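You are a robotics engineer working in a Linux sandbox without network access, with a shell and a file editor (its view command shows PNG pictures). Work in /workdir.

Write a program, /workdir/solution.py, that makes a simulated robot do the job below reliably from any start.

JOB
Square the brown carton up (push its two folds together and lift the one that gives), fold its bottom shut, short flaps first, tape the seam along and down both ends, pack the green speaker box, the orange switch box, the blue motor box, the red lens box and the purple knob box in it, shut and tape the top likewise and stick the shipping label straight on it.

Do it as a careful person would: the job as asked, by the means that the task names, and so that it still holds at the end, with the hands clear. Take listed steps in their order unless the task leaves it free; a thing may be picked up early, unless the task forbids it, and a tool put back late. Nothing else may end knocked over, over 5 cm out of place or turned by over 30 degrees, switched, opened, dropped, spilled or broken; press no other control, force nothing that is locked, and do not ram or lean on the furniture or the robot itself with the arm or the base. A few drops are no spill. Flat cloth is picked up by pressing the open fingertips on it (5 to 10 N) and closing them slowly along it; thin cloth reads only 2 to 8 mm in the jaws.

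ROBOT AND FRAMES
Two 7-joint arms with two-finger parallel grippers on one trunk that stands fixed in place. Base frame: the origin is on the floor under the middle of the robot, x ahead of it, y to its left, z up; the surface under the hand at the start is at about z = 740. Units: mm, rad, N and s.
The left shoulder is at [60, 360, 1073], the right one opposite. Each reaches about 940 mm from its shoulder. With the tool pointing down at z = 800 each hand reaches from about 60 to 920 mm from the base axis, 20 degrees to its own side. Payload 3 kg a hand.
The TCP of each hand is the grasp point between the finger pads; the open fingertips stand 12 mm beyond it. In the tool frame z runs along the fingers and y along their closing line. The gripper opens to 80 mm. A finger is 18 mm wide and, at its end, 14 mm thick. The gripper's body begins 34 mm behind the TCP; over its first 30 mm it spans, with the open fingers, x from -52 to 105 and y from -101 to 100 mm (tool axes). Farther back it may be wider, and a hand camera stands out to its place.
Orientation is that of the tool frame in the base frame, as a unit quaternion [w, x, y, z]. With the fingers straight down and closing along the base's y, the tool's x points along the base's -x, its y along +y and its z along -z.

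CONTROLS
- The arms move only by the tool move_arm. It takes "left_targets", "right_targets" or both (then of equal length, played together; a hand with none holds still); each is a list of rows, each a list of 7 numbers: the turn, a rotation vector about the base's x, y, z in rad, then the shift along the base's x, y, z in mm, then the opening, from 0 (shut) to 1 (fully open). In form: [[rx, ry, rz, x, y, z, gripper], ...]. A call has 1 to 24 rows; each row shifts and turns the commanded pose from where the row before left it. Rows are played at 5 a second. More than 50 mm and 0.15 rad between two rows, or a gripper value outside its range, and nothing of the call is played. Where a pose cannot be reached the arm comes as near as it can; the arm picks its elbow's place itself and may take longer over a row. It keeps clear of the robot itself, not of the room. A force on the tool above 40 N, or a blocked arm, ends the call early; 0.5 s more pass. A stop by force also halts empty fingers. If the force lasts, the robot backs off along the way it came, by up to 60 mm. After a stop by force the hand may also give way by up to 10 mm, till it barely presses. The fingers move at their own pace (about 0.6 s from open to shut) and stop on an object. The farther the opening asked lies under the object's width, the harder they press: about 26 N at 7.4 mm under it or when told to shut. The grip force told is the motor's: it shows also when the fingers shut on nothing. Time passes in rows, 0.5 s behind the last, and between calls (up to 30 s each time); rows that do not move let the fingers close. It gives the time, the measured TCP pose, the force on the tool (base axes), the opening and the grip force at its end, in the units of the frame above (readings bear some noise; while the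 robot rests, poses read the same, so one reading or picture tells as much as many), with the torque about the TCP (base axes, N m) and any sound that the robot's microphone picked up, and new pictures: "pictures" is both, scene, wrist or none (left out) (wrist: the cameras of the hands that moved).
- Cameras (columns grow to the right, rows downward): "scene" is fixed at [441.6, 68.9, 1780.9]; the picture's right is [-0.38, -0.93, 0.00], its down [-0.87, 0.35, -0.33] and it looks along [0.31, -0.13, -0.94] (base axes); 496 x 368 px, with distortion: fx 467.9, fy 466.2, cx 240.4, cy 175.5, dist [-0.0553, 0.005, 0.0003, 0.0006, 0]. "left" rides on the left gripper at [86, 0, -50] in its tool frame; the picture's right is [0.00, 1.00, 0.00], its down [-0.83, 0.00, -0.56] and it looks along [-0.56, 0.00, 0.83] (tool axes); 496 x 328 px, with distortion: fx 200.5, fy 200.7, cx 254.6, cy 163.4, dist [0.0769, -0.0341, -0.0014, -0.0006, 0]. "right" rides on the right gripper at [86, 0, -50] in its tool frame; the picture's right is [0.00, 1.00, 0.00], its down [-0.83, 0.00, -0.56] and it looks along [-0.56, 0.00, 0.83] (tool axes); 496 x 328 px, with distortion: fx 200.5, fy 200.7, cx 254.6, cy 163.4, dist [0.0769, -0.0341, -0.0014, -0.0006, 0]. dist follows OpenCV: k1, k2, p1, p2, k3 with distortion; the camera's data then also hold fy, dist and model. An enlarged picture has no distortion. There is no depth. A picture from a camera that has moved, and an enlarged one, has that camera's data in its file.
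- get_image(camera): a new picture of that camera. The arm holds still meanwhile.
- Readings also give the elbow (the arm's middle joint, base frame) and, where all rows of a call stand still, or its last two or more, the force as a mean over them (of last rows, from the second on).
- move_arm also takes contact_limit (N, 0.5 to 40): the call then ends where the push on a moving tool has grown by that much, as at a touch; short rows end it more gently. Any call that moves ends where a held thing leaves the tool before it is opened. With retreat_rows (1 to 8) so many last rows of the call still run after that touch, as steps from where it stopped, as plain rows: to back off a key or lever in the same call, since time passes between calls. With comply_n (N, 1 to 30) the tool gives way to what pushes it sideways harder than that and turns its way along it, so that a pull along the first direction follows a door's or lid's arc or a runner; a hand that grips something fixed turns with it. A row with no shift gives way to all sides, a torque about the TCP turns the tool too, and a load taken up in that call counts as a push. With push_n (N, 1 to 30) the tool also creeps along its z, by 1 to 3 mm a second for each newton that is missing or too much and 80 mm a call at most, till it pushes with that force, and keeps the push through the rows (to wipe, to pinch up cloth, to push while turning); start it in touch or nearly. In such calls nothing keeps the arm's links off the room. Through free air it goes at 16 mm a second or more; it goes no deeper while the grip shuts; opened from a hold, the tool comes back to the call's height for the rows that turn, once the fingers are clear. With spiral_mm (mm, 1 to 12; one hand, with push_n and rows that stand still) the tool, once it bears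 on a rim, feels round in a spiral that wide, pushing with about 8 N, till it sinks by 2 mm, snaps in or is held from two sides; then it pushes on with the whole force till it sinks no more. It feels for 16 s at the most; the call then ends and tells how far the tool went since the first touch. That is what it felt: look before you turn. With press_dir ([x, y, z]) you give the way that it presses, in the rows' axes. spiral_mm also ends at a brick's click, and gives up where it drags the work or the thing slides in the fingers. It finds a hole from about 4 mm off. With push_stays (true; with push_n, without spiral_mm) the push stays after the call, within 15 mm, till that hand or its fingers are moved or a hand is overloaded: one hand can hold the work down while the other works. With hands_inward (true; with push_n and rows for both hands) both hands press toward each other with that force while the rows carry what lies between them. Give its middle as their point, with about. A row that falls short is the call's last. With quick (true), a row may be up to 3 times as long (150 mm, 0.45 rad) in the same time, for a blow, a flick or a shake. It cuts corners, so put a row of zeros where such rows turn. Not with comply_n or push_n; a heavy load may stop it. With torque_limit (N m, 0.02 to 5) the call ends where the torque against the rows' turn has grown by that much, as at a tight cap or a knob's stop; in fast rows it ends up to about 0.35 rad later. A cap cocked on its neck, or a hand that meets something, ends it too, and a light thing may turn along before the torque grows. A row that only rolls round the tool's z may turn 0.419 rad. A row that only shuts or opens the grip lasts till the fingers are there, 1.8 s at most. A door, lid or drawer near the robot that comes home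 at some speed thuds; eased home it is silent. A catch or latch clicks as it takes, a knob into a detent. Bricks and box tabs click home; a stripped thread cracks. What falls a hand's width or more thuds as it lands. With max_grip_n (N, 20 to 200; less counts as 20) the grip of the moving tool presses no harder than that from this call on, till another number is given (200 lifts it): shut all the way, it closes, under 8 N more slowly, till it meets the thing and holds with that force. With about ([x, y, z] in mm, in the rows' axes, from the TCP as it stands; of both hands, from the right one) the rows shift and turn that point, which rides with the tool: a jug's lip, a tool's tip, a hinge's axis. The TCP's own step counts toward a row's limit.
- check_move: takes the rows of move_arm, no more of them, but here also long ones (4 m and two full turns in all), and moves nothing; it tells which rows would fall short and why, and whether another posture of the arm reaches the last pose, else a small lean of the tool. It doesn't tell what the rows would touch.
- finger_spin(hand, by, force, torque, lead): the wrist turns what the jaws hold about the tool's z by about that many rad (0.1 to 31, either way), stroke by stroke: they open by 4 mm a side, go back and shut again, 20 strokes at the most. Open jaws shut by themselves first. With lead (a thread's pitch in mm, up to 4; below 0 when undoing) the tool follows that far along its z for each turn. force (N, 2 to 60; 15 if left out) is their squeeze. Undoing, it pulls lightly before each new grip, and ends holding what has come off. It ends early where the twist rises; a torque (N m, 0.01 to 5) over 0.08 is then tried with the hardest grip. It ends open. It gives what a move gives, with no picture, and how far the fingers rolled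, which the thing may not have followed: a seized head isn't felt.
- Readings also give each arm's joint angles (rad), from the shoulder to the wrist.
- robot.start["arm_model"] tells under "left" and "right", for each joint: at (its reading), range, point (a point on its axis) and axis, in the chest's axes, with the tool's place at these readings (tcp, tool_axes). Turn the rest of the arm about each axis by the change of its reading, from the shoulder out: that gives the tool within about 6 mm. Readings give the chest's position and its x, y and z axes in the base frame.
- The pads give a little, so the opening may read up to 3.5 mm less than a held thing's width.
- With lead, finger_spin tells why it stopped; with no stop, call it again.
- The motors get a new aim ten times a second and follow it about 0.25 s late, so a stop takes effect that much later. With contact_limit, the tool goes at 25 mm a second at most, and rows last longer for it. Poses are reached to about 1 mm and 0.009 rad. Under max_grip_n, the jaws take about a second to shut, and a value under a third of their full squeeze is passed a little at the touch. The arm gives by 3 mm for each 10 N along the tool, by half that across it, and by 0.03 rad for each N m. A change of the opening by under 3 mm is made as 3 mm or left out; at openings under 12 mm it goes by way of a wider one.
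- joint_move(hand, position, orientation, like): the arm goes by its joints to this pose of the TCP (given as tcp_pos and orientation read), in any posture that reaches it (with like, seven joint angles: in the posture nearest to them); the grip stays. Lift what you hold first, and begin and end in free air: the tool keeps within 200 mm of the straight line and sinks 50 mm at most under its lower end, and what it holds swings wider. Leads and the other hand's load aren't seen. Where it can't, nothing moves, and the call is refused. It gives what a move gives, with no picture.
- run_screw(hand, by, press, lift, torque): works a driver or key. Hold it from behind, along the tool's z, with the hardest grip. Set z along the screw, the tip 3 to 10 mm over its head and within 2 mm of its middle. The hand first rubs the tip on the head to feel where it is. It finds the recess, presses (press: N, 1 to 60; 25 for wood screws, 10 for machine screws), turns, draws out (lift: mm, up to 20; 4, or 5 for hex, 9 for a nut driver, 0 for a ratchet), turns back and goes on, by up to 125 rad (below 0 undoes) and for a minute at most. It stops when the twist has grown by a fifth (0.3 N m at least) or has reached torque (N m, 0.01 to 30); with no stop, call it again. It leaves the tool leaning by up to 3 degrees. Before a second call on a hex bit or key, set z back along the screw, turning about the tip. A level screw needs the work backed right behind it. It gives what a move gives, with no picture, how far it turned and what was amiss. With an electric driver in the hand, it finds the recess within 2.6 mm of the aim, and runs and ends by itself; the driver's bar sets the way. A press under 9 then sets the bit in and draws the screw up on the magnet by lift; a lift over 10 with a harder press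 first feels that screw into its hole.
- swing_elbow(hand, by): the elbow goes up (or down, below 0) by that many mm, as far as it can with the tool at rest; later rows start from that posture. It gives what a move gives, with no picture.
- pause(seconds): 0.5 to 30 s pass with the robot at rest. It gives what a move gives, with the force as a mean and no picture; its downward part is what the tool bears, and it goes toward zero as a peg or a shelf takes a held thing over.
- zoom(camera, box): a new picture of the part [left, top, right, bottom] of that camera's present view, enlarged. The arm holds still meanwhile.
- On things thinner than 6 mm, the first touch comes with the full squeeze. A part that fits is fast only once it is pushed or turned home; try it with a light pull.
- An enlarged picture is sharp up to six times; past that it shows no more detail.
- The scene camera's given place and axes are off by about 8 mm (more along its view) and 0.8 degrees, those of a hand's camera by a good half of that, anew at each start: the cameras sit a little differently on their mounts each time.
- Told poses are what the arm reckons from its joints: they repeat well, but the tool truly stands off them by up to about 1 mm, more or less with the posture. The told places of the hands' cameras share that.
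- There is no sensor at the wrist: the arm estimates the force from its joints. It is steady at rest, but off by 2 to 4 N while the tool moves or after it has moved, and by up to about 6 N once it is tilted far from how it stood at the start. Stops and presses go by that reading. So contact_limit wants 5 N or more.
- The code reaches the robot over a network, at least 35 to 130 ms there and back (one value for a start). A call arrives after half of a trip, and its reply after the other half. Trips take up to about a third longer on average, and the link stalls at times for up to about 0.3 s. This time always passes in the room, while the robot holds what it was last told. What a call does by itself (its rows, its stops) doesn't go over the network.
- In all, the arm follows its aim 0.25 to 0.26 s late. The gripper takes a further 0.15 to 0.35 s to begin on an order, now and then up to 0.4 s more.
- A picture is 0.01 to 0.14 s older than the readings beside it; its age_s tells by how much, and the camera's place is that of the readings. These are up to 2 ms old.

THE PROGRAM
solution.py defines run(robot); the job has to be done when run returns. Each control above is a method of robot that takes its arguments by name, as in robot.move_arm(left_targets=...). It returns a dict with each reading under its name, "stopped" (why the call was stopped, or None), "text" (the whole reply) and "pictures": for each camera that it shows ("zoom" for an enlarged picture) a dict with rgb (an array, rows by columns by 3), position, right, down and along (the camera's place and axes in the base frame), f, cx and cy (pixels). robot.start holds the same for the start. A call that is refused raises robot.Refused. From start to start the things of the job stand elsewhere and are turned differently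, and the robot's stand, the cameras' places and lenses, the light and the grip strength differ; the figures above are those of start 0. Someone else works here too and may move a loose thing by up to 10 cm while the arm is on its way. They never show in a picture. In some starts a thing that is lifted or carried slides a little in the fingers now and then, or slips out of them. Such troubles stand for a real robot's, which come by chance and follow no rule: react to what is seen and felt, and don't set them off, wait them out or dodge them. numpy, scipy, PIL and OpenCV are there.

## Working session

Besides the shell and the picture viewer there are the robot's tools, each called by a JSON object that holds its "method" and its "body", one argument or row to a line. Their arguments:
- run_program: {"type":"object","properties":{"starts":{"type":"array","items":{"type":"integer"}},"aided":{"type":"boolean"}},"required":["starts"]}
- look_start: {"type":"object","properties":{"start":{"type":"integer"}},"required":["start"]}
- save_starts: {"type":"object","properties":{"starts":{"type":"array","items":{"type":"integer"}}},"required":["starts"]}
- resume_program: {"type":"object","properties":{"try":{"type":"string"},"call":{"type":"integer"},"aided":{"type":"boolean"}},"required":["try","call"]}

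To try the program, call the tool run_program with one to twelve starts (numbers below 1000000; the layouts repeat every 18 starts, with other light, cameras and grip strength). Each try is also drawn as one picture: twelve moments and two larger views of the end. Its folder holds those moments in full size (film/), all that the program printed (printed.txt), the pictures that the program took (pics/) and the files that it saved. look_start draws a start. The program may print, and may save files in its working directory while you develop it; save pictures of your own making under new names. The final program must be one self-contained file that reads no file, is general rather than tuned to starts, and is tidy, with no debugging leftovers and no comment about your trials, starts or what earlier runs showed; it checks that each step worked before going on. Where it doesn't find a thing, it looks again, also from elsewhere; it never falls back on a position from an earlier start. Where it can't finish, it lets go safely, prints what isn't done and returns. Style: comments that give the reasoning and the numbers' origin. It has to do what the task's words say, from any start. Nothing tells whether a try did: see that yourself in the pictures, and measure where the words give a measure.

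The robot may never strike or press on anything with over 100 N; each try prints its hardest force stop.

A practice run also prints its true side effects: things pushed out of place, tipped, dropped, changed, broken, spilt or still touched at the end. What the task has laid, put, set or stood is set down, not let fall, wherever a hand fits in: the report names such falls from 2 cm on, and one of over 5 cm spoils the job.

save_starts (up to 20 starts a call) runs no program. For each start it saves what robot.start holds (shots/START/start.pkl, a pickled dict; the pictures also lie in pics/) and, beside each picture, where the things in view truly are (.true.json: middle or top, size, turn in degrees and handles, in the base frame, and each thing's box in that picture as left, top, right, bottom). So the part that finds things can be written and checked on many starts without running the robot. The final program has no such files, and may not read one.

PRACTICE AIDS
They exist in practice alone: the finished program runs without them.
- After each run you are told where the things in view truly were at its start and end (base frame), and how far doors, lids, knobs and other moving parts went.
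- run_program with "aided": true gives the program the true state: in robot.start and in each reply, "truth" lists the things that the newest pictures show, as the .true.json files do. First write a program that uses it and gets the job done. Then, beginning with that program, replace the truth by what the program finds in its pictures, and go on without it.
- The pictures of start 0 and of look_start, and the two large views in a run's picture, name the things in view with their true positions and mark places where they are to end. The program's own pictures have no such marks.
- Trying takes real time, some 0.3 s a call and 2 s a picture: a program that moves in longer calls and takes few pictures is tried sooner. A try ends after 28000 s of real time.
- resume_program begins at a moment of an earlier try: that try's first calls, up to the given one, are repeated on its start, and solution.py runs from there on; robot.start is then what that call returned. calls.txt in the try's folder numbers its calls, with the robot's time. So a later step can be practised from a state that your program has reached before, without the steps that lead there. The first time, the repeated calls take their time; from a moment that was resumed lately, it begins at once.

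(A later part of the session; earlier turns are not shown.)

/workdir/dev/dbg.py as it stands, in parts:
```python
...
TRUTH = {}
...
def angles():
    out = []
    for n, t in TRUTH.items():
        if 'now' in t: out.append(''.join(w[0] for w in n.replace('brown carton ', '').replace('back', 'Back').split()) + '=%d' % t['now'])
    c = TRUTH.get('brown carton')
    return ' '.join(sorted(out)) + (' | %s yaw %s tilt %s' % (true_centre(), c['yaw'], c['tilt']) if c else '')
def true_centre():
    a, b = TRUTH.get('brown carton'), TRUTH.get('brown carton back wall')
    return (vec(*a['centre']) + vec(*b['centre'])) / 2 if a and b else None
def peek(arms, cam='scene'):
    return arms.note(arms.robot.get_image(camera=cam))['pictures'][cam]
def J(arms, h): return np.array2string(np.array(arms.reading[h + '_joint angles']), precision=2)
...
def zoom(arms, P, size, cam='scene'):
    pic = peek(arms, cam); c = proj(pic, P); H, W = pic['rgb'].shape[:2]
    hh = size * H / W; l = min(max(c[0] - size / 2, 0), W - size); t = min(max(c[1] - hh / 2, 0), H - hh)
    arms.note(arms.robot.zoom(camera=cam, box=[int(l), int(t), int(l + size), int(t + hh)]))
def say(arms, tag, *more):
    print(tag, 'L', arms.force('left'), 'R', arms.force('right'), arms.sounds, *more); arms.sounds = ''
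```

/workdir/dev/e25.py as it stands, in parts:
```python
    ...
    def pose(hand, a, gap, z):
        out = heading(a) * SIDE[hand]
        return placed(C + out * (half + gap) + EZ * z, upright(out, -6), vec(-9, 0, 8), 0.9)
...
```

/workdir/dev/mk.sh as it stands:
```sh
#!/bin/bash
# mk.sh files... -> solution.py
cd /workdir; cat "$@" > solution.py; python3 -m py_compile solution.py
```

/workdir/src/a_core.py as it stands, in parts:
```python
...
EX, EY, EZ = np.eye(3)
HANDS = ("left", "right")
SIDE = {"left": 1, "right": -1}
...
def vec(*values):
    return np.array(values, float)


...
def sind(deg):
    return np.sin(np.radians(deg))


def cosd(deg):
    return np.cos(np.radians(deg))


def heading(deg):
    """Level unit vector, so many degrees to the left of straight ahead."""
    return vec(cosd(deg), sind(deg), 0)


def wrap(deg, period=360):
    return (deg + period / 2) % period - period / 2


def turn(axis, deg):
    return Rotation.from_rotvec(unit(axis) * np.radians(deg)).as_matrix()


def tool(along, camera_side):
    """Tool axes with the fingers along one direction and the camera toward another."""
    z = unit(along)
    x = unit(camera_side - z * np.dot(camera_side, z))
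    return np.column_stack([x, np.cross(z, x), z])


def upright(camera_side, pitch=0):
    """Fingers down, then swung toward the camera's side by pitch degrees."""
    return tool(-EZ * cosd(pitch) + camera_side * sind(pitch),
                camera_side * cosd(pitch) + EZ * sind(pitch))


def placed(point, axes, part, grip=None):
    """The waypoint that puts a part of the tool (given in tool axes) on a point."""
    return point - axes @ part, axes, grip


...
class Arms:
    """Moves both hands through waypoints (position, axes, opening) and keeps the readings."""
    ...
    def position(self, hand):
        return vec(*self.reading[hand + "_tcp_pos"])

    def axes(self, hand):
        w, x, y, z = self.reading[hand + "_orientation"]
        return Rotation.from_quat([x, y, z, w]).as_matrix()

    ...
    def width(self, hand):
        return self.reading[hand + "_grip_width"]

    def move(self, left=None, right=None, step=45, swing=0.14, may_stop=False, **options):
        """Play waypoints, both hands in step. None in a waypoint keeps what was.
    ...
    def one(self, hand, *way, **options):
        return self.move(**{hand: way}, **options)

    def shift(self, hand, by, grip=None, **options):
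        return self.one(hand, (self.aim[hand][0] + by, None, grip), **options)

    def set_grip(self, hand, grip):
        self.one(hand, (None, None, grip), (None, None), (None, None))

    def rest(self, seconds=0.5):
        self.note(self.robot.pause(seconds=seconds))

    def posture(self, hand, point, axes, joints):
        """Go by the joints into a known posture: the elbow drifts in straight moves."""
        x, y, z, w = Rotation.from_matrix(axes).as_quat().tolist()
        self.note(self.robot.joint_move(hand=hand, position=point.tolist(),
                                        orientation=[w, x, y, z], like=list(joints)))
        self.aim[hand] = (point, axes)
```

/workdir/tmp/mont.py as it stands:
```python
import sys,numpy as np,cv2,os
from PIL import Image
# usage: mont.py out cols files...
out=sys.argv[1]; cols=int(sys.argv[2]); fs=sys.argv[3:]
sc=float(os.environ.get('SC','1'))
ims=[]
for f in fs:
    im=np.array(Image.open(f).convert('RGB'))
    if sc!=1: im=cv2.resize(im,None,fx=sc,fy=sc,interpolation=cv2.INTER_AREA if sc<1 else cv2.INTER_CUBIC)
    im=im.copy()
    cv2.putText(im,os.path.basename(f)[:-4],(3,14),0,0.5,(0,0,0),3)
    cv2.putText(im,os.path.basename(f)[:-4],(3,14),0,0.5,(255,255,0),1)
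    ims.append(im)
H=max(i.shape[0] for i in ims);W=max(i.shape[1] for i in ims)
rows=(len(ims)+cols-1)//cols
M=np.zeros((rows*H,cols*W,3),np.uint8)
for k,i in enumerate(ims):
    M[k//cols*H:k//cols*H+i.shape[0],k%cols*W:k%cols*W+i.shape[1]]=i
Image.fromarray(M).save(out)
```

{"method": "resume_program", "body": {
  "try": "043_start12",
  "call": 203,
  "aided": true
}}

```text
start 12: the program ran to its end; ended at 460 s after 26 calls; force stops 0; side effects: wj carton back bottom is still touched; wj carton front bottom is still touched; wj tape gun is still touched; picture: runs/044_start12/film.png
truly, at the start (base frame, mm): brown carton middle [700.0, 65.0, 742.0], turned -90.0 degrees; green speaker box middle [649.0, 310.0, 757.0], turned -117.0 degrees; brown carton inside top [655.0, 65.0, 818.0], turned -90.0 degrees; orange switch box middle [640.0, 418.0, 757.0], turned 77.0 degrees; blue motor box middle [837.0, 366.0, 757.0], turned 125.0 degrees; red lens box middle [758.0, 228.0, 757.0], turned -175.0 degrees; purple knob box middle [539.0, 319.0, 757.0], turned 87.0 degrees; shipping label middle [870.0, -245.0, 815.0], turned -90.0 degrees; brown carton back bottom flap middle [611.0, -85.0, 751.0], turned to 0.0 degrees (shut 90.0, open 0.0); brown carton back wall middle [700.0, -85.0, 751.0], turned to 178.0 degrees (shut 90.0, open 0.0); brown carton back top flap middle [789.0, -85.0, 751.0], turned to 0.0 degrees (shut 90.0, open 0.0); brown carton front bottom flap middle [611.0, 65.0, 742.0], turned to 0.0 degrees (shut 90.0, open 0.0); brown carton left bottom flap middle [615.0, 100.0, 748.0], turned to 0.0 degrees (shut 90.0, open 0.0); brown carton left wall middle [700.0, 100.0, 748.0], turned to 2.0 degrees (shut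 90.0, open 0.0); brown carton front top flap middle [789.0, 65.0, 742.0], turned to 0.0 degrees (shut 90.0, open 0.0); brown carton left top flap middle [785.0, 100.0, 748.0], turned to 0.0 degrees (shut 90.0, open 0.0)
truly, at the end (base frame, mm): brown carton middle [715.0, 45.0, 866.0], turned 112.0 degrees; green speaker box middle [649.0, 310.0, 757.0], turned -117.0 degrees; brown carton inside top [643.0, 17.0, 911.0], turned 112.0 degrees; orange switch box middle [640.0, 418.0, 757.0], turned 77.0 degrees; blue motor box middle [837.0, 366.0, 757.0], turned 125.0 degrees; red lens box middle [778.0, 223.0, 757.0], turned -166.0 degrees; purple knob box middle [539.0, 319.0, 757.0], turned 87.0 degrees; shipping label middle [870.0, -245.0, 815.0], turned -90.0 degrees; brown carton right bottom flap middle [615.0, 86.0, 913.0], turned to 90.0 degrees (shut 90.0, open 0.0); brown carton back bottom flap middle [606.0, 5.0, 917.0], turned to 90.3 degrees (shut 90.0, open 0.0); brown carton front bottom flap middle [679.0, 31.0, 917.0], turned to 90.1 degrees (shut 90.0, open 0.0); brown carton right wall middle [601.0, 122.0, 866.0], turned to 88.9 degrees (shut 90.0, open 0.0); red tape gun middle [771.0, -265.0, 1099.0], turned 136.0 degrees; brown carton back wall middle [571.0, -9.0, 866.0], turned to 91.1 degrees (shut 90.0, open 0.0); brown carton left bottom flap middle [670.0, -50.0, 913.0], turned to 90.0 degrees (shut 90.0, open 0.0); brown carton right top flap middle [602.0, 122.0, 781.0], turned to -0.0 degrees (shut 90.0, open 0.0)
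truly, parts that move: brown carton back bottom flap turns from 90 (shut) to 0 (open) degrees: 0 at the start, 0 to 90.3 on the way, 90.3 at the end; brown carton back wall turns from 90 (shut) to 0 (open) degrees: 178 at the start, 91.1 to 178 on the way, 91.1 at the end; brown carton back top flap turns from 90 (shut) to 0 (open) degrees: 0 at the start, 0 to 0.7 on the way, 0.7 at the end; brown carton front bottom flap turns from 90 (shut) to 0 (open) degrees: 0 at the start, 0 to 90.2 on the way, 90.1 at the end; brown carton left bottom flap turns from 90 (shut) to 0 (open) degrees: 0 at the start, 0 to 90 on the way, 90 at the end; brown carton left wall turns from 90 (shut) to 0 (open) degrees: 2 at the start, 2 to 88.9 on the way, 88.9 at the end; brown carton front top flap turns from 90 (shut) to 0 (open) degrees: 0 at the start, 0 to 0.9 on the way, 0.9 at the end; brown carton left top flap turns from 90 (shut) to 0 (open) degrees: 0 at the start, 0 to 0 on the way, -0 at the end
in L [-1.2  1.9 13. ] R [ 3.5 -5.2 -6.8] 
up L [-1.4  1.8 13.1] R [ 2.7 -4.1 -8.5] 
up L [-0.7  1.9 12.8] R [ 1.8 -2.9 -8.8] heard: rip
up L [-0.9  2.  12.9] R [ 2.5 -1.5 -8.2] 
up L [-1.6  2.2 13.3] R [ 1.  -0.2 -8.8] heard: rip
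20 L [-1.8  3.2 13.6] R [  2.9  -3.4 -10. ] 
45 L [ 0.   2.8 13. ] R [ 3.1 -2.  -7.7] 
70 L [ 1.   0.8 12.7] R [ 1.3 -0.5 -6.9] 
90 L [ 1.4 -0.4 12.2] R [-0.3 -0.9 -5.7] heard: rip
-90 L [ 0.9 -0.5 11. ] R [ 4.3 -4.8  3.2]  [ 1.58  0.84 -1.5   2.    2.17  0.75 -1.41]
-60 L [-1.7  2.9 12. ] R [ 2.3 -2.8 -8.8] heard: rip [ 1.64  0.84 -1.5   2.01  2.18  0.7  -1.39]
-30 L [-1.9  3.8 12.6] R [ 4.7 -4.2 -6.5]  [ 1.7   0.85 -1.5   2.01  2.18  0.65 -1.37]
0 L [-2.2  4.8 14. ] R [ 2.9 -5.5 -5.7]  [ 1.75  0.89 -1.5   2.01  2.19  0.62 -1.33]
tilt 115 L [-2.1  3.5 13.7] R [ 3.1 -6.1 -5.8] heard: snap
tilt 125 L [-2.4  3.8 13.8] R [ 3.4 -5.6 -5.8] 
tilt 132 L [-2.3  4.1 13.7] R [ 5.7 -6.6 -7.4] 
tilt 138 L [-2.4  3.2 11.3] R [ 5.1 -6.9 -7.5] 
tilt 144 L [-1.6  3.6 11.8] R [ 3.3 -7.9 -7.1] 
tilt 150 L [-1.   3.2 12.6] R [ 4.  -7.1 -7.4] 
lift 30 L [-0.6  2.9 12.3] R [ 2.6 -4.8 -9.6] 
lift 100 L [-1.   3.5 14.5] R [ 1.4 -4.  -8.1] 
away L [ 0.1 -2.1 12.5] R [ 0.6  1.2 -8.4] 
Bbf=90 Bw=91 fbf=90 lbf=90 rbf=90 rtf=0 rw=88 | [643.  18. 866.] yaw 112.0 tilt 90
```

```bash
cd /workdir; ls runs/044_start12/pics | grep png | tail -5; SC=1.3 python3 tmp/mont.py tmp/m.png 2 runs/043_start12/pics/261_zoom.png runs/043_start12/pics/262_right.png $(ls runs/044_start12/pics/*zoom.png | tail -2)
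```

```text
275_scene.png
276_zoom.png
286_scene.png
287_zoom.png
```

View /workdir/tmp/m.png

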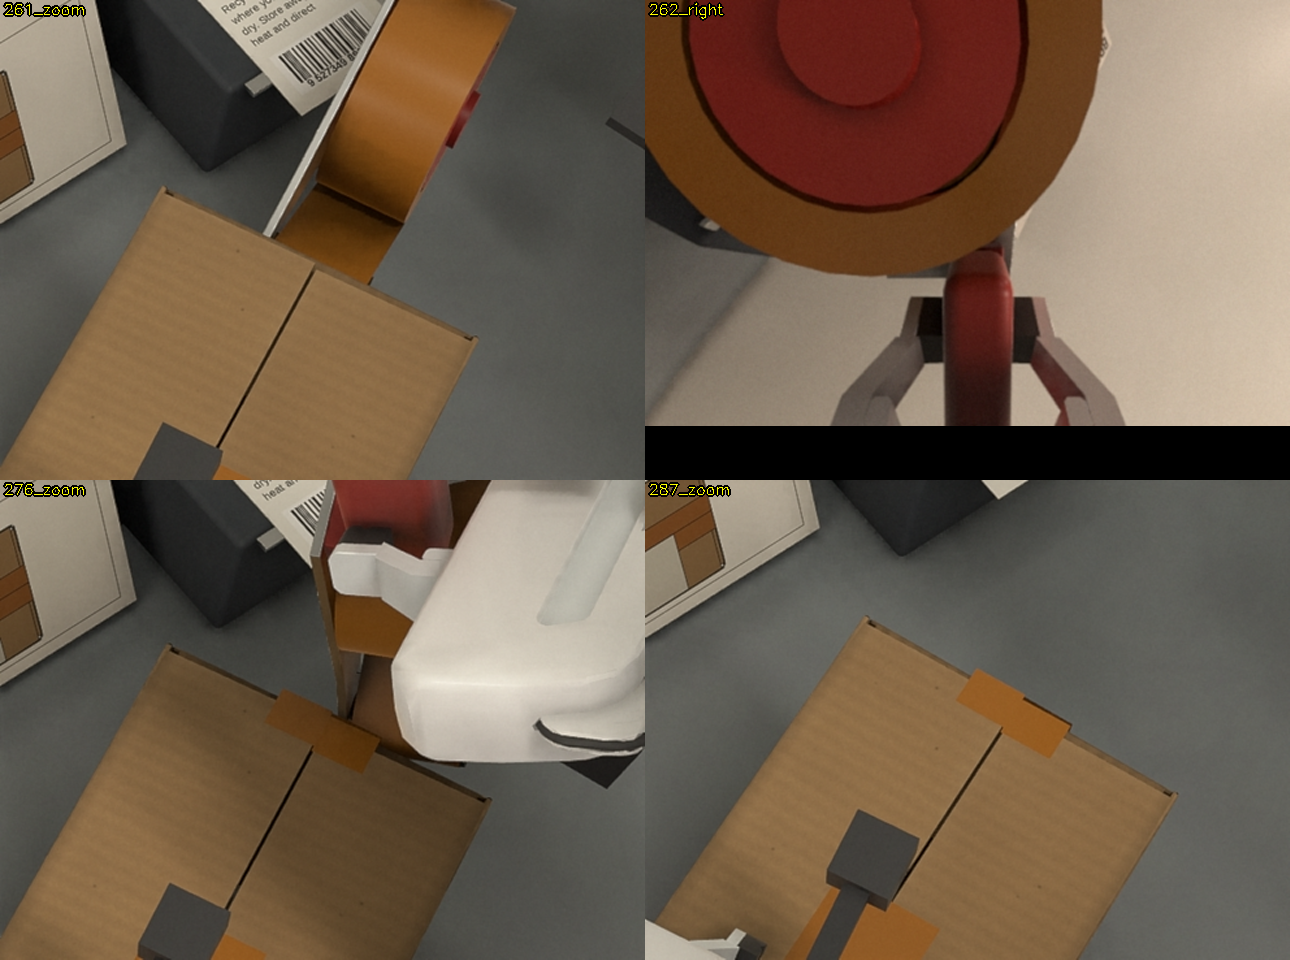

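```bash
cd /workdir; cat > dev/e27.py <<'EOF'
TABLE=740.
def gun_axes(a, l):
    return tool(-np.cross(a, l) * cosd(26) + a * sind(26), a)
def gun_at(c, t, g):
    a = -EZ * sind(g) - t * cosd(g); l = EZ * cosd(g) - t * sind(g)
    return c - 189 * a + 35 * l, gun_axes(a, l)
def piv(arms):
    g = TRUTH['red tape gun']; M = gun_axes(EX, EY) @ arms.axes('right').T
    c = M @ (vec(*g['centre']) - arms.position('right')); h = M @ (vec(*g['handles'][0]) - arms.position('right')); d = c - h
    return 'piv %.1f h %s C %s' % (np.degrees(np.arctan2(d[1], d[0])), h, true_centre()[:2])
def run(robot):
    arms = Arms(robot); peek(arms)
    C = vec(658.5, -1.5, 920.5); t = heading(116)
    say(arms, 'start', piv(arms))
    wall = lambda gap, z, g=140: gun_at(C - t * (113.5 + 12.5 + gap) + EZ * (z + gap * 0.4), t, g)
    arms.one('right', wall(5, -48, 150), step=5); say(arms, 'off', piv(arms))
    for z in (-70, -50, -30, -10):
        arms.one('right', wall(5, z), step=10, swing=0.05); say(arms, 'at %d' % z)
        for gap in (-1, -2.5, -4):
            arms.one('right', wall(gap, z), step=3); heard = arms.sounds; say(arms, gap, piv(arms))
            if heard: break
        arms.one('right', wall(5, z), step=5)
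    top = lambda s, g, d=4: gun_at(C + t * s + EZ * (12.5 - d), t, g)
    arms.one('right', top(-130, 130, -5), top(-106, 110, -5), step=10, swing=0.06); say(arms, 'over', piv(arms))
    for d in (0, 2, 4): arms.one('right', top(-106, 110, d), step=3); say(arms, d, piv(arms))
    for s in (-80, -50, -20, 10):
        arms.one('right', top(s, 110), step=8); say(arms, s, piv(arms))
    for g in (120, 130, 136, 142, 148):
        arms.one('right', top(10, g, 1), step=10, swing=0.05); say(arms, 'tilt %d' % g, piv(arms))
    arms.shift('right', EZ * 20, step=10); say(arms, 'lift 20')
    arms.shift('right', EZ * 20, step=10); say(arms, 'lift 40')
    arms.shift('right', EZ * 60, step=10); say(arms, 'lift 100')
    arms.shift('right', -t * 150 + EZ * 50); say(arms, 'away')
    zoom(arms, C - t * 60, 100); print(angles())
EOF
dev/mk.sh src/a_core.py dev/dbg.py dev/e27.py
```

```text
(no output)
```

{"method": "resume_program", "body": {
  "try": "043_start12",
  "call": 203,
  "aided": true
}}

```text
start 12: the program ran to its end; ended at 473 s after 39 calls; force stops 0; side effects: wj carton back bottom is still touched; wj carton front bottom is still touched; wj tape gun is still touched; picture: runs/045_start12/film.png
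truly, at the start (base frame, mm): brown carton middle [700.0, 65.0, 742.0], turned -90.0 degrees; green speaker box middle [649.0, 310.0, 757.0], turned -117.0 degrees; brown carton inside top [655.0, 65.0, 818.0], turned -90.0 degrees; orange switch box middle [640.0, 418.0, 757.0], turned 77.0 degrees; blue motor box middle [837.0, 366.0, 757.0], turned 125.0 degrees; red lens box middle [758.0, 228.0, 757.0], turned -175.0 degrees; purple knob box middle [539.0, 319.0, 757.0], turned 87.0 degrees; shipping label middle [870.0, -245.0, 815.0], turned -90.0 degrees; brown carton back bottom flap middle [611.0, -85.0, 751.0], turned to 0.0 degrees (shut 90.0, open 0.0); brown carton back wall middle [700.0, -85.0, 751.0], turned to 178.0 degrees (shut 90.0, open 0.0); brown carton back top flap middle [789.0, -85.0, 751.0], turned to 0.0 degrees (shut 90.0, open 0.0); brown carton front bottom flap middle [611.0, 65.0, 742.0], turned to 0.0 degrees (shut 90.0, open 0.0); brown carton left bottom flap middle [615.0, 100.0, 748.0], turned to 0.0 degrees (shut 90.0, open 0.0); brown carton left wall middle [700.0, 100.0, 748.0], turned to 2.0 degrees (shut 90.0, open 0.0); brown carton front top flap middle [789.0, 65.0, 742.0], turned to 0.0 degrees (shut 90.0, open 0.0); brown carton left top flap middle [785.0, 100.0, 748.0], turned to 0.0 degrees (shut 90.0, open 0.0)
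truly, at the end (base frame, mm): brown carton middle [727.0, 31.0, 866.0], turned 116.0 degrees; green speaker box middle [649.0, 310.0, 757.0], turned -117.0 degrees; brown carton inside top [658.0, -3.0, 911.0], turned 116.0 degrees; orange switch box middle [640.0, 418.0, 757.0], turned 77.0 degrees; blue motor box middle [837.0, 366.0, 757.0], turned 125.0 degrees; red lens box middle [778.0, 223.0, 757.0], turned -166.0 degrees; purple knob box middle [539.0, 319.0, 757.0], turned 87.0 degrees; shipping label middle [870.0, -245.0, 815.0], turned -90.0 degrees; brown carton right bottom flap middle [625.0, 64.0, 913.0], turned to 90.5 degrees (shut 90.0, open 0.0); red tape gun middle [789.0, -269.0, 1127.0], turned 116.0 degrees; brown carton right wall middle [609.0, 99.0, 866.0], turned to 89.0 degrees (shut 90.0, open 0.0); brown carton back bottom flap middle [622.0, -17.0, 917.0], turned to 90.3 degrees (shut 90.0, open 0.0); brown carton front bottom flap middle [693.0, 14.0, 917.0], turned to 90.3 degrees (shut 90.0, open 0.0); brown carton back wall middle [588.0, -34.0, 866.0], turned to 91.0 degrees (shut 90.0, open 0.0); brown carton left bottom flap middle [690.0, -68.0, 913.0], turned to 90.6 degrees (shut 90.0, open 0.0); brown carton left wall middle [707.0, -102.0, 866.0], turned to 89.0 degrees (shut 90.0, open 0.0)
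truly, parts that move: brown carton back bottom flap turns from 90 (shut) to 0 (open) degrees: 0 at the start, 0 to 90.3 on the way, 90.3 at the end; brown carton back wall turns from 90 (shut) to 0 (open) degrees: 178 at the start, 91 to 178 on the way, 91 at the end; brown carton back top flap turns from 90 (shut) to 0 (open) degrees: 0 at the start, 0 to 0 on the way, 0 at the end; brown carton front bottom flap turns from 90 (shut) to 0 (open) degrees: 0 at the start, 0 to 90.4 on the way, 90.3 at the end; brown carton left bottom flap turns from 90 (shut) to 0 (open) degrees: 0 at the start, 0 to 90.7 on the way, 90.6 at the end; brown carton left wall turns from 90 (shut) to 0 (open) degrees: 2 at the start, 2 to 89 on the way, 89 at the end; brown carton front top flap turns from 90 (shut) to 0 (open) degrees: 0 at the start, 0 to 0 on the way, 0 at the end; brown carton left top flap turns from 90 (shut) to 0 (open) degrees: 0 at the start, 0 to 0 on the way, 0 at the end
2.5 L [-0.4  1.3 12.7] R [ 2.2 -2.7 -5.9]  piv 10.7 h [-43.6  -0.7  -0.2] C [657.5  -1.5]
-4 L [-1.2  2.  13. ] R [ 3.3 -5.5 -6.8]  piv 12.0 h [-43.3  -0.7  -0.4] C [657.5  -1.5]
at -50 L [-0.2  1.  12.5] R [ 1.2  1.9 -7.5] 
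-1 L [-0.4  1.3 12.5] R [ 3.  -1.4 -7.2]  piv 11.7 h [-43.2  -0.9   0.5] C [657.5  -1.5]
-2.5 L [-0.9  1.6 12.8] R [ 3.5 -2.2 -7. ]  piv 12.2 h [-43.5  -1.8   0.3] C [657.5  -1.5]
-4 L [-0.7  1.6 12.6] R [ 3.7 -3.  -6.6]  piv 11.5 h [-43.5  -1.    0.2] C [657.5  -1.5]
at -30 L [-0.4  1.2 12.5] R [ 0.4  2.  -7.7] 
-1 L [-0.5  1.2 12.4] R [ 1.4 -2.6 -6.4]  piv 11.9 h [-44.   -1.    0.1] C [657.5  -1.5]
-2.5 L [-0.7  1.3 12.4] R [ 3.  -4.7 -6.8] heard: rip piv 11.7 h [-43.1  -0.7  -0.3] C [657.5  -1.5]
at -10 L [-0.2  1.1 12.3] R [-1.1  1.3 -9.2] 
-1 L [-0.7  0.9 12.3] R [ 1.4 -1.2 -6.8]  piv 12.1 h [-43.4  -1.    0.2] C [657.5  -1.5]
-2.5 L [-1.2  1.7 12.5] R [ 1.7 -1.7 -7.1] heard: rip piv 11.8 h [-44.1  -1.1   0.7] C [657.5  -1.5]
over L [-0.3  0.4 12.3] R [-1.   1.3 -7.5]  piv 10.3 h [-43.3  -0.2   0.5] C [657.5  -1.5]
0 L [-0.9  0.9 12.5] R [-0.9  1.5 -6.1]  piv 10.5 h [-43.2  -0.7   0.3] C [657.5  -1.5]
2 L [-0.4  0.7 12.3] R [-0.3  1.6 -2.8] heard: rip piv 10.3 h [-43.2  -0.1   0.5] C [657.5  -1.5]
4 L [-0.3  0.8 12.2] R [-0.4  1.6  0. ]  piv 10.3 h [-43.6   0.    0.3] C [657.5  -1.5]
-80 L [-0.1  0.5 12.3] R [ 1.4  1.  -2.3] heard: rip piv 10.1 h [-44.   -0.1   0.4] C [657.5  -1.5]
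-50 L [ 0.1  0.4 12.3] R [ 0.1  2.1 -1.6] heard: rip piv 10.3 h [-43.5   0.5   0.6] C [657.5  -1.5]
-20 L [-0.5  0.4 12.2] R [ 1.6 -0.3 -0.8] heard: rip piv 10.4 h [-43.1   0.1   0.5] C [657.5  -1.5]
10 L [ 0.   0.5 11.9] R [-1.2  1.3  1.1] heard: rip piv 10.3 h [-43.3   0.4   0.7] C [657.5  -1.5]
tilt 120 L [-1.   1.  12.6] R [ 0.7  1.9 -7.3] heard: rip piv 10.2 h [-43.5   0.1   0.9] C [657.5  -1.5]
tilt 130 L [-0.4  0.7 12. ] R [-0.4  1.6 -1.2]  piv 10.3 h [-43.3  -0.    0.2] C [657.5  -1.5]
tilt 136 L [ 0.9  0.5 11.1] R [ 0.5 -4.3 23.9]  piv 10.5 h [-43.9   0.1  -0.5] C [657.5  -1.5]
tilt 142 L [ 0.2  0.8 11.2] R [ 3.1 -7.8 28.1]  piv 5.4 h [-53.3   4.4  -0.4] C [657.5  -1.5]
tilt 148 L [ 0.9  0.1 10.9] R [  3.7 -14.   22.1]  piv -1.3 h [-66.4  12.8   0.1] C [657.5  -1.5]
lift 20 L [-1.3  0.1 12.6] R [ 2.2  3.3 -8.5] 
lift 40 L [-0.6  0.4 12.3] R [-1.2  1.3 -8.5] 
lift 100 L [-0.8  0.5 12.3] R [ 0.4 -0.2 -8.4] heard: snap
away L [-1.1  0.6 12.3] R [ 0.1  1.8 -7.3] 
Bbf=90 Bw=91 fbf=90 lbf=90 lw=89 rbf=90 rw=89 | [657.5  -1.5 866. ] yaw 116.0 tilt 90
```

```bash
cd /workdir; head -7 runs/045_start12/printed.txt
```

```text
start L [-0.6  1.2 13. ] R [ 3.2 -3.8 -7.7]  piv 10.4 h [-43.7   0.2   0.2] C [657.5  -1.5]
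off L [-0.8  1.5 13. ] R [-1.   1.7 -8.8]  piv 10.9 h [-43.1  -0.2   0.6] C [657.5  -1.5]
at -70 L [-0.3  1.  12.3] R [ 0.3  2.4 -7.5] 
-1 L [-0.6  1.3 12.7] R [ 1.5 -2.2 -6.1]  piv 10.7 h [-43.9  -0.2   0.1] C [657.5  -1.5]
-2.5 L [-0.4  1.3 12.7] R [ 2.2 -2.7 -5.9]  piv 10.7 h [-43.6  -0.7  -0.2] C [657.5  -1.5]
-4 L [-1.2  2.  13. ] R [ 3.3 -5.5 -6.8]  piv 12.0 h [-43.3  -0.7  -0.4] C [657.5  -1.5]
at -50 L [-0.2  1.  12.5] R [ 1.2  1.9 -7.5] 
```

```bash
cd /workdir; cat > src/c_carton.py <<'EOF'

# ---------------------------------------------------------------- the carton

TABLE = 740.0
# The carton's measures. Its hinges lie on the inner faces; heights count from the walls' middle.
HALF_LONG, HALF_WIDE, BOARD = 110.0, 75.0, 3.5
SHORT_HINGE, LONG_HINGE, FLAP = 46.0, 50.5, 76.0
SHUT_END, OPEN_END = LONG_HINGE + BOARD, LONG_HINGE + FLAP
# The work is done at one spot that both arms reach. The seam points 115 degrees to the left
# there: square to the robot, the right wrist would pass through its straight posture as it tapes.
SPOT, SEAM = vec(658, -5, 0), 115.0
ALONG, FAR = heading(SEAM), heading(SEAM - 90)
# The middle of the 4 mm rounding on the fingertips' edge, on the side away from the camera.
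TIP_EDGE = vec(-5, 0, 8)


def both(pose, *stops):
    """Waypoints for both hands from one rule, pose(hand, *stop)."""
    return {hand: [pose(hand, *stop) for stop in stops] for hand in HANDS}


def turn_carton(arms, top, half, first, last):
    """Take the shut carton between the open fingertips of both hands and turn it on the spot."""
    def pose(hand, bearing, gap, height):
        out = heading(bearing) * SIDE[hand]
        return placed(SPOT + out * (half + BOARD + gap) + EZ * (top + height), upright(out, -6), vec(-9, 0, 8), 0.9)

    arms.move(**both(pose, (first, 30, 45), (first, 30, -20)))
    arms.move(**both(pose, (first, -2, -20)), step=8)
    arms.move(**both(pose, *[(b, -2, -20) for b in np.linspace(first, last, int(abs(last - first) / 6) + 2)]))
    arms.move(**both(pose, (last, 10, -20)), step=6)
    arms.move(**both(pose, (last, 30, 45)))


def tip_over(arms):
    """Lay the carton, which stands on its top flaps with the seam across, on its far side."""
    def pose(hand, angle, gap, back=0):
        out, tilt = EY * SIDE[hand], turn(EY, angle)
        height = OPEN_END * cosd(angle) + (HALF_WIDE + BOARD) * sind(angle) + 14 * min(1, 5 * sind(2 * angle))
        middle = SPOT + EX * angle / 3 + EZ * (TABLE + height)
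        point = middle + out * (HALF_LONG + BOARD + gap) - tilt @ EX * (HALF_WIDE - 18 + back)
        return placed(point, tool(tilt @ EX * cosd(6) - out * sind(6), out), vec(-9, 0, 8), 0.75)

    def above(hand, pitch, x, z):
        out = EY * SIDE[hand]
        return vec(x, 175 * SIDE[hand], z), tool(turn(EY, pitch) @ EX, out), 0.75

    arms.move(**both(above, (90, 600, 1000), (45, 580, 960), (0, 570, 900)))
    arms.move(**both(pose, (0, 30)))
    arms.move(**both(pose, (0, -3)), step=8)
    say(arms, 'squeezed', J(arms, 'left'), J(arms, 'right'))
    arms.move(**both(pose, *[(a, -3) for a in (3, 6, *range(12, 85, 6), 87, 90)]))
    say(arms, 'tipped', J(arms, 'left'), J(arms, 'right'))
    arms.move(**both(pose, (90, 10)), step=6)
    arms.move(**both(pose, (90, 30, 100)))
    return SPOT + EX * 30, EX


def stand_up(arms, middle, axis, foot):
    """Pinch the upper flap of the lying carton, swing it upright and set it on the spot.
    axis runs through the carton, away from the robot; foot is how far its far end stands out."""
    across = np.cross(EZ, axis)
    lying = np.column_stack([axis, across, EZ])
    yaw = wrap(SEAM - 90 - np.degrees(np.arctan2(axis[1], axis[0])))
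    pinch = vec(-(OPEN_END - 13), 0, HALF_WIDE + BOARD / 2)

    def pose(angle, lift, grip, back=0):
        frame = turn(EZ, yaw * angle / 90) @ lying @ turn(EY, angle)
        height = foot * sind(angle) + (HALF_WIDE + BOARD) * cosd(angle) + lift
        centre = middle + (SPOT - middle) * angle / 90 + EZ * (TABLE + height)
        return centre + frame @ (pinch - EX * back), tool(frame[:, 0], frame[:, 1]), grip

    point, axes, _ = pose(0, 0, 0.5, 50)
    arms.one("left", (point + EZ * 110, turn(across, 45) @ axes, 0.5), (point, axes), pose(0, 0, 0.5))
    arms.set_grip("left", 0)
    arms.one("left", pose(0, 10, 0), *[pose(angle, 20, 0) for angle in range(6, 91, 6)])
    say(arms, 'upright', J(arms, 'left'), arms.width('left'))
    arms.one("left", pose(90, 0, 0), step=5)
    arms.set_grip("left", 0.3)
    arms.one("left", pose(90, 70, 0.3))


def on_flap(hinge, out, angle, radius, off):
    """A point that far from the hinge and off the inner face of a flap. Angle 0 stands, 90 is shut."""
    return hinge + (EZ * cosd(angle) - out * sind(angle)) * radius + (out * cosd(angle) + EZ * sind(angle)) * off


def spread_flaps(arms, level):
    """Bend the top flaps out, opposite ones together so that the light carton stays."""
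    def short(hand, angle, up=0):
        out = ALONG * SIDE[hand]
        point = on_flap(SPOT + out * HALF_LONG + EZ * (level + SHORT_HINGE), out, angle, 56, -4)
        return placed(point + EZ * up, upright(out), vec(5, 0, 8), 0)

    def long(hand, angle, up=0):
        out = FAR * SIDE[hand]
        point = on_flap(SPOT + out * HALF_WIDE + EZ * (level + LONG_HINGE), out, angle, 56, -4)
        return placed(point + EZ * up, upright(out), vec(5, 0, 8), 0)

    for pose in (short, long):
        arms.move(**both(pose, (8, 60), (8,)))
        say(arms, 'in', J(arms, 'left'), J(arms, 'right'))
        arms.move(**both(pose, *[(a,) for a in range(0, -91, -10)]))
        arms.rest(3)
        say(arms, 'out', J(arms, 'left'), J(arms, 'right'), angles())
        arms.move(**both(pose, *[(a,) for a in range(-80, -29, 10)], (-30, 70)))
        peek(arms); print(angles())
EOF
cat > src/d_tape.py <<'EOF'

# ---------------------------------------------------------------- the tape gun

def gun_axes(ahead, left):
    return tool(-np.cross(ahead, left) * cosd(26) + ahead * sind(26), ahead)


def roller_at(point, lean):
    ahead, left = -EZ * sind(lean) - ALONG * cosd(lean), EZ * cosd(lean) - ALONG * sind(lean)
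    return point - 189 * ahead + 35 * left, gun_axes(ahead, left)


GUN_WAY = (vec(680, -400, 1050), gun_axes(heading(50), heading(140)))


def lay_gun_down(arms, point, axes):
    arms.one("right", GUN_WAY, (point + EZ * 130, axes), (point + EZ * 15, axes), step=30, swing=0.1)
    arms.one("right", (point + EZ, axes), step=5)
    arms.set_grip("right", 0.6)
    arms.shift("right", EZ * 160)
EOF
cat > dev/e28.py <<'EOF'
def run(robot):
    arms = Arms(robot); peek(arms)
    arms.shift('right', EZ * 100, step=20); say(arms, 'lift')
    arms.shift('right', -ALONG * 170)
    a = heading(10); lay_gun_down(arms, vec(585, -438, 769) + a * 45, gun_axes(a, np.cross(EZ, a)))
    arms.shift('left', EZ * 20, step=5); arms.shift('left', vec(0, 100, 80))
    arms.one('left', (vec(600, 250, 1050), upright(EY)))
    arms.posture('left', vec(600, 250, 1050), upright(EY), [0, .1, 0, 2.05, 0, 1.1, -1.2])
    arms.posture('right', vec(600, -250, 1050), upright(-EY), [0, .1, 0, 2.05, 0, 1.1, -1.2]); print(J(arms, 'left'), J(arms, 'right'))
    turn_carton(arms, 920.5, HALF_LONG, 115, 90); peek(arms); print(angles())
    m, ax = tip_over(arms); peek(arms); print(angles())
    arms.one('right', (vec(600, -300, 1050), None))
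    stand_up(arms, m, ax, SHUT_END); peek(arms); print(angles())
EOF
dev/mk.sh src/a_core.py dev/dbg.py src/c_carton.py src/d_tape.py dev/e28.py; tail -14 runs/045_start12/calls.txt | head -4
```

```text
229 459.1 s move_arm
230 460.5 s move_arm
231 461.9 s move_arm
232 463.2 s move_arm
```

{"method": "resume_program", "body": {
  "try": "045_start12",
  "call": 231,
  "aided": true
}}

```text
start 12: the program ran to its end; ended at 528 s after 34 calls; force stops 0; side effects: none; picture: runs/046_start12/film.png
truly, at the start (base frame, mm): brown carton middle [700.0, 65.0, 742.0], turned -90.0 degrees; green speaker box middle [649.0, 310.0, 757.0], turned -117.0 degrees; brown carton inside top [655.0, 65.0, 818.0], turned -90.0 degrees; orange switch box middle [640.0, 418.0, 757.0], turned 77.0 degrees; blue motor box middle [837.0, 366.0, 757.0], turned 125.0 degrees; red lens box middle [758.0, 228.0, 757.0], turned -175.0 degrees; purple knob box middle [539.0, 319.0, 757.0], turned 87.0 degrees; shipping label middle [870.0, -245.0, 815.0], turned -90.0 degrees; brown carton back bottom flap middle [611.0, -85.0, 751.0], turned to 0.0 degrees (shut 90.0, open 0.0); brown carton back wall middle [700.0, -85.0, 751.0], turned to 178.0 degrees (shut 90.0, open 0.0); brown carton back top flap middle [789.0, -85.0, 751.0], turned to 0.0 degrees (shut 90.0, open 0.0); brown carton front bottom flap middle [611.0, 65.0, 742.0], turned to 0.0 degrees (shut 90.0, open 0.0); brown carton left bottom flap middle [615.0, 100.0, 748.0], turned to 0.0 degrees (shut 90.0, open 0.0); brown carton left wall middle [700.0, 100.0, 748.0], turned to 2.0 degrees (shut 90.0, open 0.0); brown carton front top flap middle [789.0, 65.0, 742.0], turned to 0.0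 degrees (shut 90.0, open 0.0); brown carton left top flap middle [785.0, 100.0, 748.0], turned to 0.0 degrees (shut 90.0, open 0.0)
truly, at the end (base frame, mm): brown carton middle [593.0, -38.0, 792.0], turned 115.0 degrees; green speaker box middle [649.0, 310.0, 757.0], turned -117.0 degrees; brown carton inside top [662.0, -5.0, 748.0], turned 115.0 degrees; orange switch box middle [640.0, 418.0, 757.0], turned 77.0 degrees; blue motor box middle [837.0, 366.0, 757.0], turned 125.0 degrees; red lens box middle [778.0, 223.0, 757.0], turned -166.0 degrees; purple knob box middle [539.0, 319.0, 757.0], turned 87.0 degrees; shipping label middle [870.0, -245.0, 815.0], turned -90.0 degrees; brown carton back top flap middle [731.0, 30.0, 881.0], turned to -1.0 degrees (shut 90.0, open 0.0); brown carton right top flap middle [614.0, 97.0, 877.0], turned to -0.0 degrees (shut 90.0, open 0.0); brown carton left top flap middle [709.0, -105.0, 877.0], turned to -0.0 degrees (shut 90.0, open 0.0); brown carton front top flap middle [593.0, -38.0, 881.0], turned to 0.4 degrees (shut 90.0, open 0.0); brown carton back wall middle [731.0, 30.0, 792.0], turned to 91.1 degrees (shut 90.0, open 0.0); brown carton right wall middle [614.0, 97.0, 792.0], turned to 88.9 degrees (shut 90.0, open 0.0); brown carton left wall middle [709.0, -105.0, 792.0], turned to 88.9 degrees (shut 90.0, open 0.0); brown carton back bottom flap middle [696.0, 13.0, 742.0], turned to 90.2 degrees (shut 90.0, open 0.0)
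truly, parts that move: brown carton back bottom flap turns from 90 (shut) to 0 (open) degrees: 0 at the start, 0 to 90.3 on the way, 90.2 at the end; brown carton back wall turns from 90 (shut) to 0 (open) degrees: 178 at the start, 91.1 to 178 on the way, 91.1 at the end; brown carton back top flap turns from 90 (shut) to 0 (open) degrees: 0 at the start, -2.1 to 0.8 on the way, -1 at the end; brown carton front bottom flap turns from 90 (shut) to 0 (open) degrees: 0 at the start, 0 to 90.2 on the way, 90.1 at the end; brown carton left bottom flap turns from 90 (shut) to 0 (open) degrees: 0 at the start, 0 to 90 on the way, 89.9 at the end; brown carton left wall turns from 90 (shut) to 0 (open) degrees: 2 at the start, 2 to 88.9 on the way, 88.9 at the end; brown carton front top flap turns from 90 (shut) to 0 (open) degrees: 0 at the start, 0 to 0.4 on the way, 0.4 at the end; brown carton left top flap turns from 90 (shut) to 0 (open) degrees: 0 at the start, 0 to 0 on the way, -0 at the end
lift L [-0.7  1.  12.5] R [ 1.1  0.5 -9.1] heard: snap
[-0.06  0.03  0.26  2.09 -0.01  1.02 -1.36] [ 0.23  0.03 -0.02  2.09 -0.    1.02 -1.37]
Bbf=90 Bw=91 fbf=90 lbf=90 ltf=0 lw=88 rbf=90 rtf=0 rw=88 | [658.5  -5.  866. ] yaw 91.0 tilt 90
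squeezed L [0.5 8.7 5.6] R [-1.  -5.8 -2. ]  [ 0.32  0.52  0.23  2.42 -2.72  1.42  1.38] [ 0.68  0.51 -0.11  2.42 -2.65  1.35  1.52]
tipped L [1.  7.6 2.6] R [ 1.1 -9.1 -1.6]  [-0.2   0.7   0.62  1.73 -0.39  0.82 -1.  ] [ 0.    0.61  0.37  1.76 -0.16  0.78 -1.15]
Bbf=90 Btf=0 Bw=91 fbf=90 lbf=89 ltf=0 lw=88 rbf=89 rtf=0 rw=88 | [685.   -5.5 818.5] yaw 90.0 tilt 0
upright L [ 0.5 -0.4 -0.5] R [ 1.8 -0.1 -0.9]  [-0.03  0.93  0.76  1.26 -0.64  1.19 -0.38] 3.1
Bbf=90 Btf=-1 Bw=91 fbf=90 ftf=0 lbf=89 ltf=0 lw=88 rbf=89 rtf=0 rw=88 | [662.  -4. 792.] yaw 115.0 tilt 90
```

```bash
cd /workdir; python3 - <<'EOF'
s=open('src/c_carton.py').read()
s=s.replace("""        point = on_flap(SPOT + out * HALF_WIDE + EZ * (level + LONG_HINGE), out, angle, 56, -4)
        return placed(point + EZ * up, upright(out), vec(5, 0, 8), 0)""","""        point = on_flap(SPOT + out * HALF_WIDE + EZ * (level + LONG_HINGE), out, angle, 56, -4)
        return placed(point + EZ * up, upright(out, max(0, -angle / 5)), vec(5, 0, 8), 0)""")
s=s.replace("    for pose in (short, long):\n","    for pose in (short, long):\n        arms.move(**both(pose, (8, 90)))\n")
open('src/c_carton.py','w').write(s)
EOF
cat > dev/e29.py <<'EOF'
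def run(robot):
    arms = Arms(robot); peek(arms)
    spread_flaps(arms, 792.3)
    arms.move(left=[(vec(600, 250, 1050), upright(EY))], right=[(vec(600, -250, 1050), upright(-EY))]); zoom(arms, SPOT + EZ * 850, 200); print(angles())
EOF
dev/mk.sh src/a_core.py dev/dbg.py src/c_carton.py src/d_tape.py dev/e29.py; tail -1 runs/046_start12/calls.txt
```

```text
265 528.0 s get_image
```

{"method": "resume_program", "body": {
  "try": "046_start12",
  "call": 265,
  "aided": true
}}

```text
start 12: the program crashed; ended at 542 s after 8 calls; force stops 0; side effects: none; picture: runs/047_start12/film.png
truly, at the start (base frame, mm): brown carton middle [700.0, 65.0, 742.0], turned -90.0 degrees; green speaker box middle [649.0, 310.0, 757.0], turned -117.0 degrees; brown carton inside top [655.0, 65.0, 818.0], turned -90.0 degrees; orange switch box middle [640.0, 418.0, 757.0], turned 77.0 degrees; blue motor box middle [837.0, 366.0, 757.0], turned 125.0 degrees; red lens box middle [758.0, 228.0, 757.0], turned -175.0 degrees; purple knob box middle [539.0, 319.0, 757.0], turned 87.0 degrees; shipping label middle [870.0, -245.0, 815.0], turned -90.0 degrees; brown carton back bottom flap middle [611.0, -85.0, 751.0], turned to 0.0 degrees (shut 90.0, open 0.0); brown carton back wall middle [700.0, -85.0, 751.0], turned to 178.0 degrees (shut 90.0, open 0.0); brown carton back top flap middle [789.0, -85.0, 751.0], turned to 0.0 degrees (shut 90.0, open 0.0); brown carton front bottom flap middle [611.0, 65.0, 742.0], turned to 0.0 degrees (shut 90.0, open 0.0); brown carton left bottom flap middle [615.0, 100.0, 748.0], turned to 0.0 degrees (shut 90.0, open 0.0); brown carton left wall middle [700.0, 100.0, 748.0], turned to 2.0 degrees (shut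 90.0, open 0.0); brown carton front top flap middle [789.0, 65.0, 742.0], turned to 0.0 degrees (shut 90.0, open 0.0); brown carton left top flap middle [785.0, 100.0, 748.0], turned to 0.0 degrees (shut 90.0, open 0.0)
truly, at the end (base frame, mm): brown carton middle [593.0, -35.0, 792.0], turned 115.0 degrees; green speaker box middle [649.0, 310.0, 757.0], turned -117.0 degrees; brown carton inside top [662.0, -3.0, 748.0], turned 115.0 degrees; orange switch box middle [640.0, 418.0, 757.0], turned 77.0 degrees; blue motor box middle [837.0, 366.0, 757.0], turned 125.0 degrees; red lens box middle [778.0, 223.0, 757.0], turned -166.0 degrees; purple knob box middle [539.0, 319.0, 757.0], turned 87.0 degrees; shipping label middle [870.0, -245.0, 815.0], turned -90.0 degrees; brown carton front top flap middle [593.0, -35.0, 881.0], turned to 0.7 degrees (shut 90.0, open 0.0); brown carton back top flap middle [731.0, 32.0, 881.0], turned to -0.7 degrees (shut 90.0, open 0.0); brown carton left top flap middle [722.0, -130.0, 863.0], turned to -50.8 degrees (shut 90.0, open 0.0); brown carton right top flap middle [602.0, 126.0, 863.0], turned to -50.9 degrees (shut 90.0, open 0.0); brown carton back wall middle [731.0, 32.0, 792.0], turned to 91.1 degrees (shut 90.0, open 0.0); brown carton left wall middle [709.0, -103.0, 792.0], turned to 88.9 degrees (shut 90.0, open 0.0); brown carton right wall middle [615.0, 100.0, 792.0], turned to 88.9 degrees (shut 90.0, open 0.0); brown carton front bottom flap middle [627.0, -19.0, 742.0], turned to 90.1 degrees (shut 90.0, open 0.0)
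truly, parts that move: brown carton back bottom flap turns from 90 (shut) to 0 (open) degrees: 0 at the start, 0 to 90.3 on the way, 90.1 at the end; brown carton back wall turns from 90 (shut) to 0 (open) degrees: 178 at the start, 91.1 to 178 on the way, 91.1 at the end; brown carton back top flap turns from 90 (shut) to 0 (open) degrees: 0 at the start, -0.7 to 0 on the way, -0.7 at the end; brown carton front bottom flap turns from 90 (shut) to 0 (open) degrees: 0 at the start, 0 to 90.1 on the way, 90.1 at the end; brown carton left bottom flap turns from 90 (shut) to 0 (open) degrees: 0 at the start, 0 to 89.9 on the way, 89.8 at the end; brown carton left wall turns from 90 (shut) to 0 (open) degrees: 2 at the start, 2 to 88.9 on the way, 88.9 at the end; brown carton front top flap turns from 90 (shut) to 0 (open) degrees: 0 at the start, 0 to 0.7 on the way, 0.7 at the end; brown carton left top flap turns from 90 (shut) to 0 (open) degrees: 0 at the start, -50.8 to 0 on the way, -50.8 at the end
in L [0.3 1.5 1.4] R [ 1.2  0.1 -0.3]  [-0.25  0.6   0.78  1.9  -0.54  0.87 -0.33] [-0.03  0.7   0.53  1.59 -0.41  0.96 -1.37]
out L [ 0.8 -2.1  6.5] R [-0.6  4.5  3.7]  [-0.36  0.56  0.76  2.1  -0.6   0.7  -0.34] [-0.09  0.79  0.48  1.57 -0.43  0.89 -1.46] Bbf=90 Btf=0 Bw=91 fbf=90 lbf=89 lw=88 rbf=89 rtf=-91 rw=88 | [662.   -1.5 792. ] yaw 115.0 tilt 90
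Bbf=90 Btf=0 Bw=91 fbf=90 ftf=0 lbf=89 ltf=-50 lw=88 rbf=89 rtf=-50 rw=88 | [662.   -1.5 792. ] yaw 115.0 tilt 90
   !  ['row 11 (row 11: the arm would meet the other arm; short by 5.0 mm and 0.052 rad)', 'row 11 (row 11: the arm would meet the other arm; short by 12.0 mm and 0.122 rad)']
Traceback (most recent call last):
  File "solution.py", line 317, in run
    spread_flaps(arms, 792.3)
    ~~~~~~~~~~~~^^^^^^^^^^^^^
  File "solution.py", line 287, in spread_flaps
    arms.move(**both(pose, (8, 90)))
    ~~~~~~~~~^^^^^^^^^^^^^^^^^^^^^^^
  File "solution.py", line 126, in move
    raise Trouble("a move was cut short (%s)" % (reply["stopped"] or "out of reach"))
<run_path>.Trouble: a move was cut short (out of reach)
```

```bash
cd /workdir; python3 - <<'EOF'
s=open('src/c_carton.py').read()
s=s.replace("upright(out, max(0, -angle / 5))","upright(out, np.interp(angle, (-90, 0), (15, -15)))")
s=s.replace("    for pose in (short, long):\n","    for pose in POSES(short, long):\n")
open('src/c_carton.py','w').write(s)
EOF
cat > dev/e29.py <<'EOF'
POSES = lambda s, l: (l,)
def run(robot):
    arms = Arms(robot); peek(arms)
    spread_flaps(arms, 792.3)
    arms.move(left=[(vec(600, 250, 1050), upright(EY))], right=[(vec(600, -250, 1050), upright(-EY))]); zoom(arms, SPOT + EZ * 850, 200); print(angles())
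EOF
dev/mk.sh src/a_core.py dev/dbg.py src/c_carton.py src/d_tape.py dev/e29.py; tail -3 runs/047_start12/calls.txt
```

```text
271 539.5 s move_arm
272 539.6 s get_image
273 542.3 s move_arm
```

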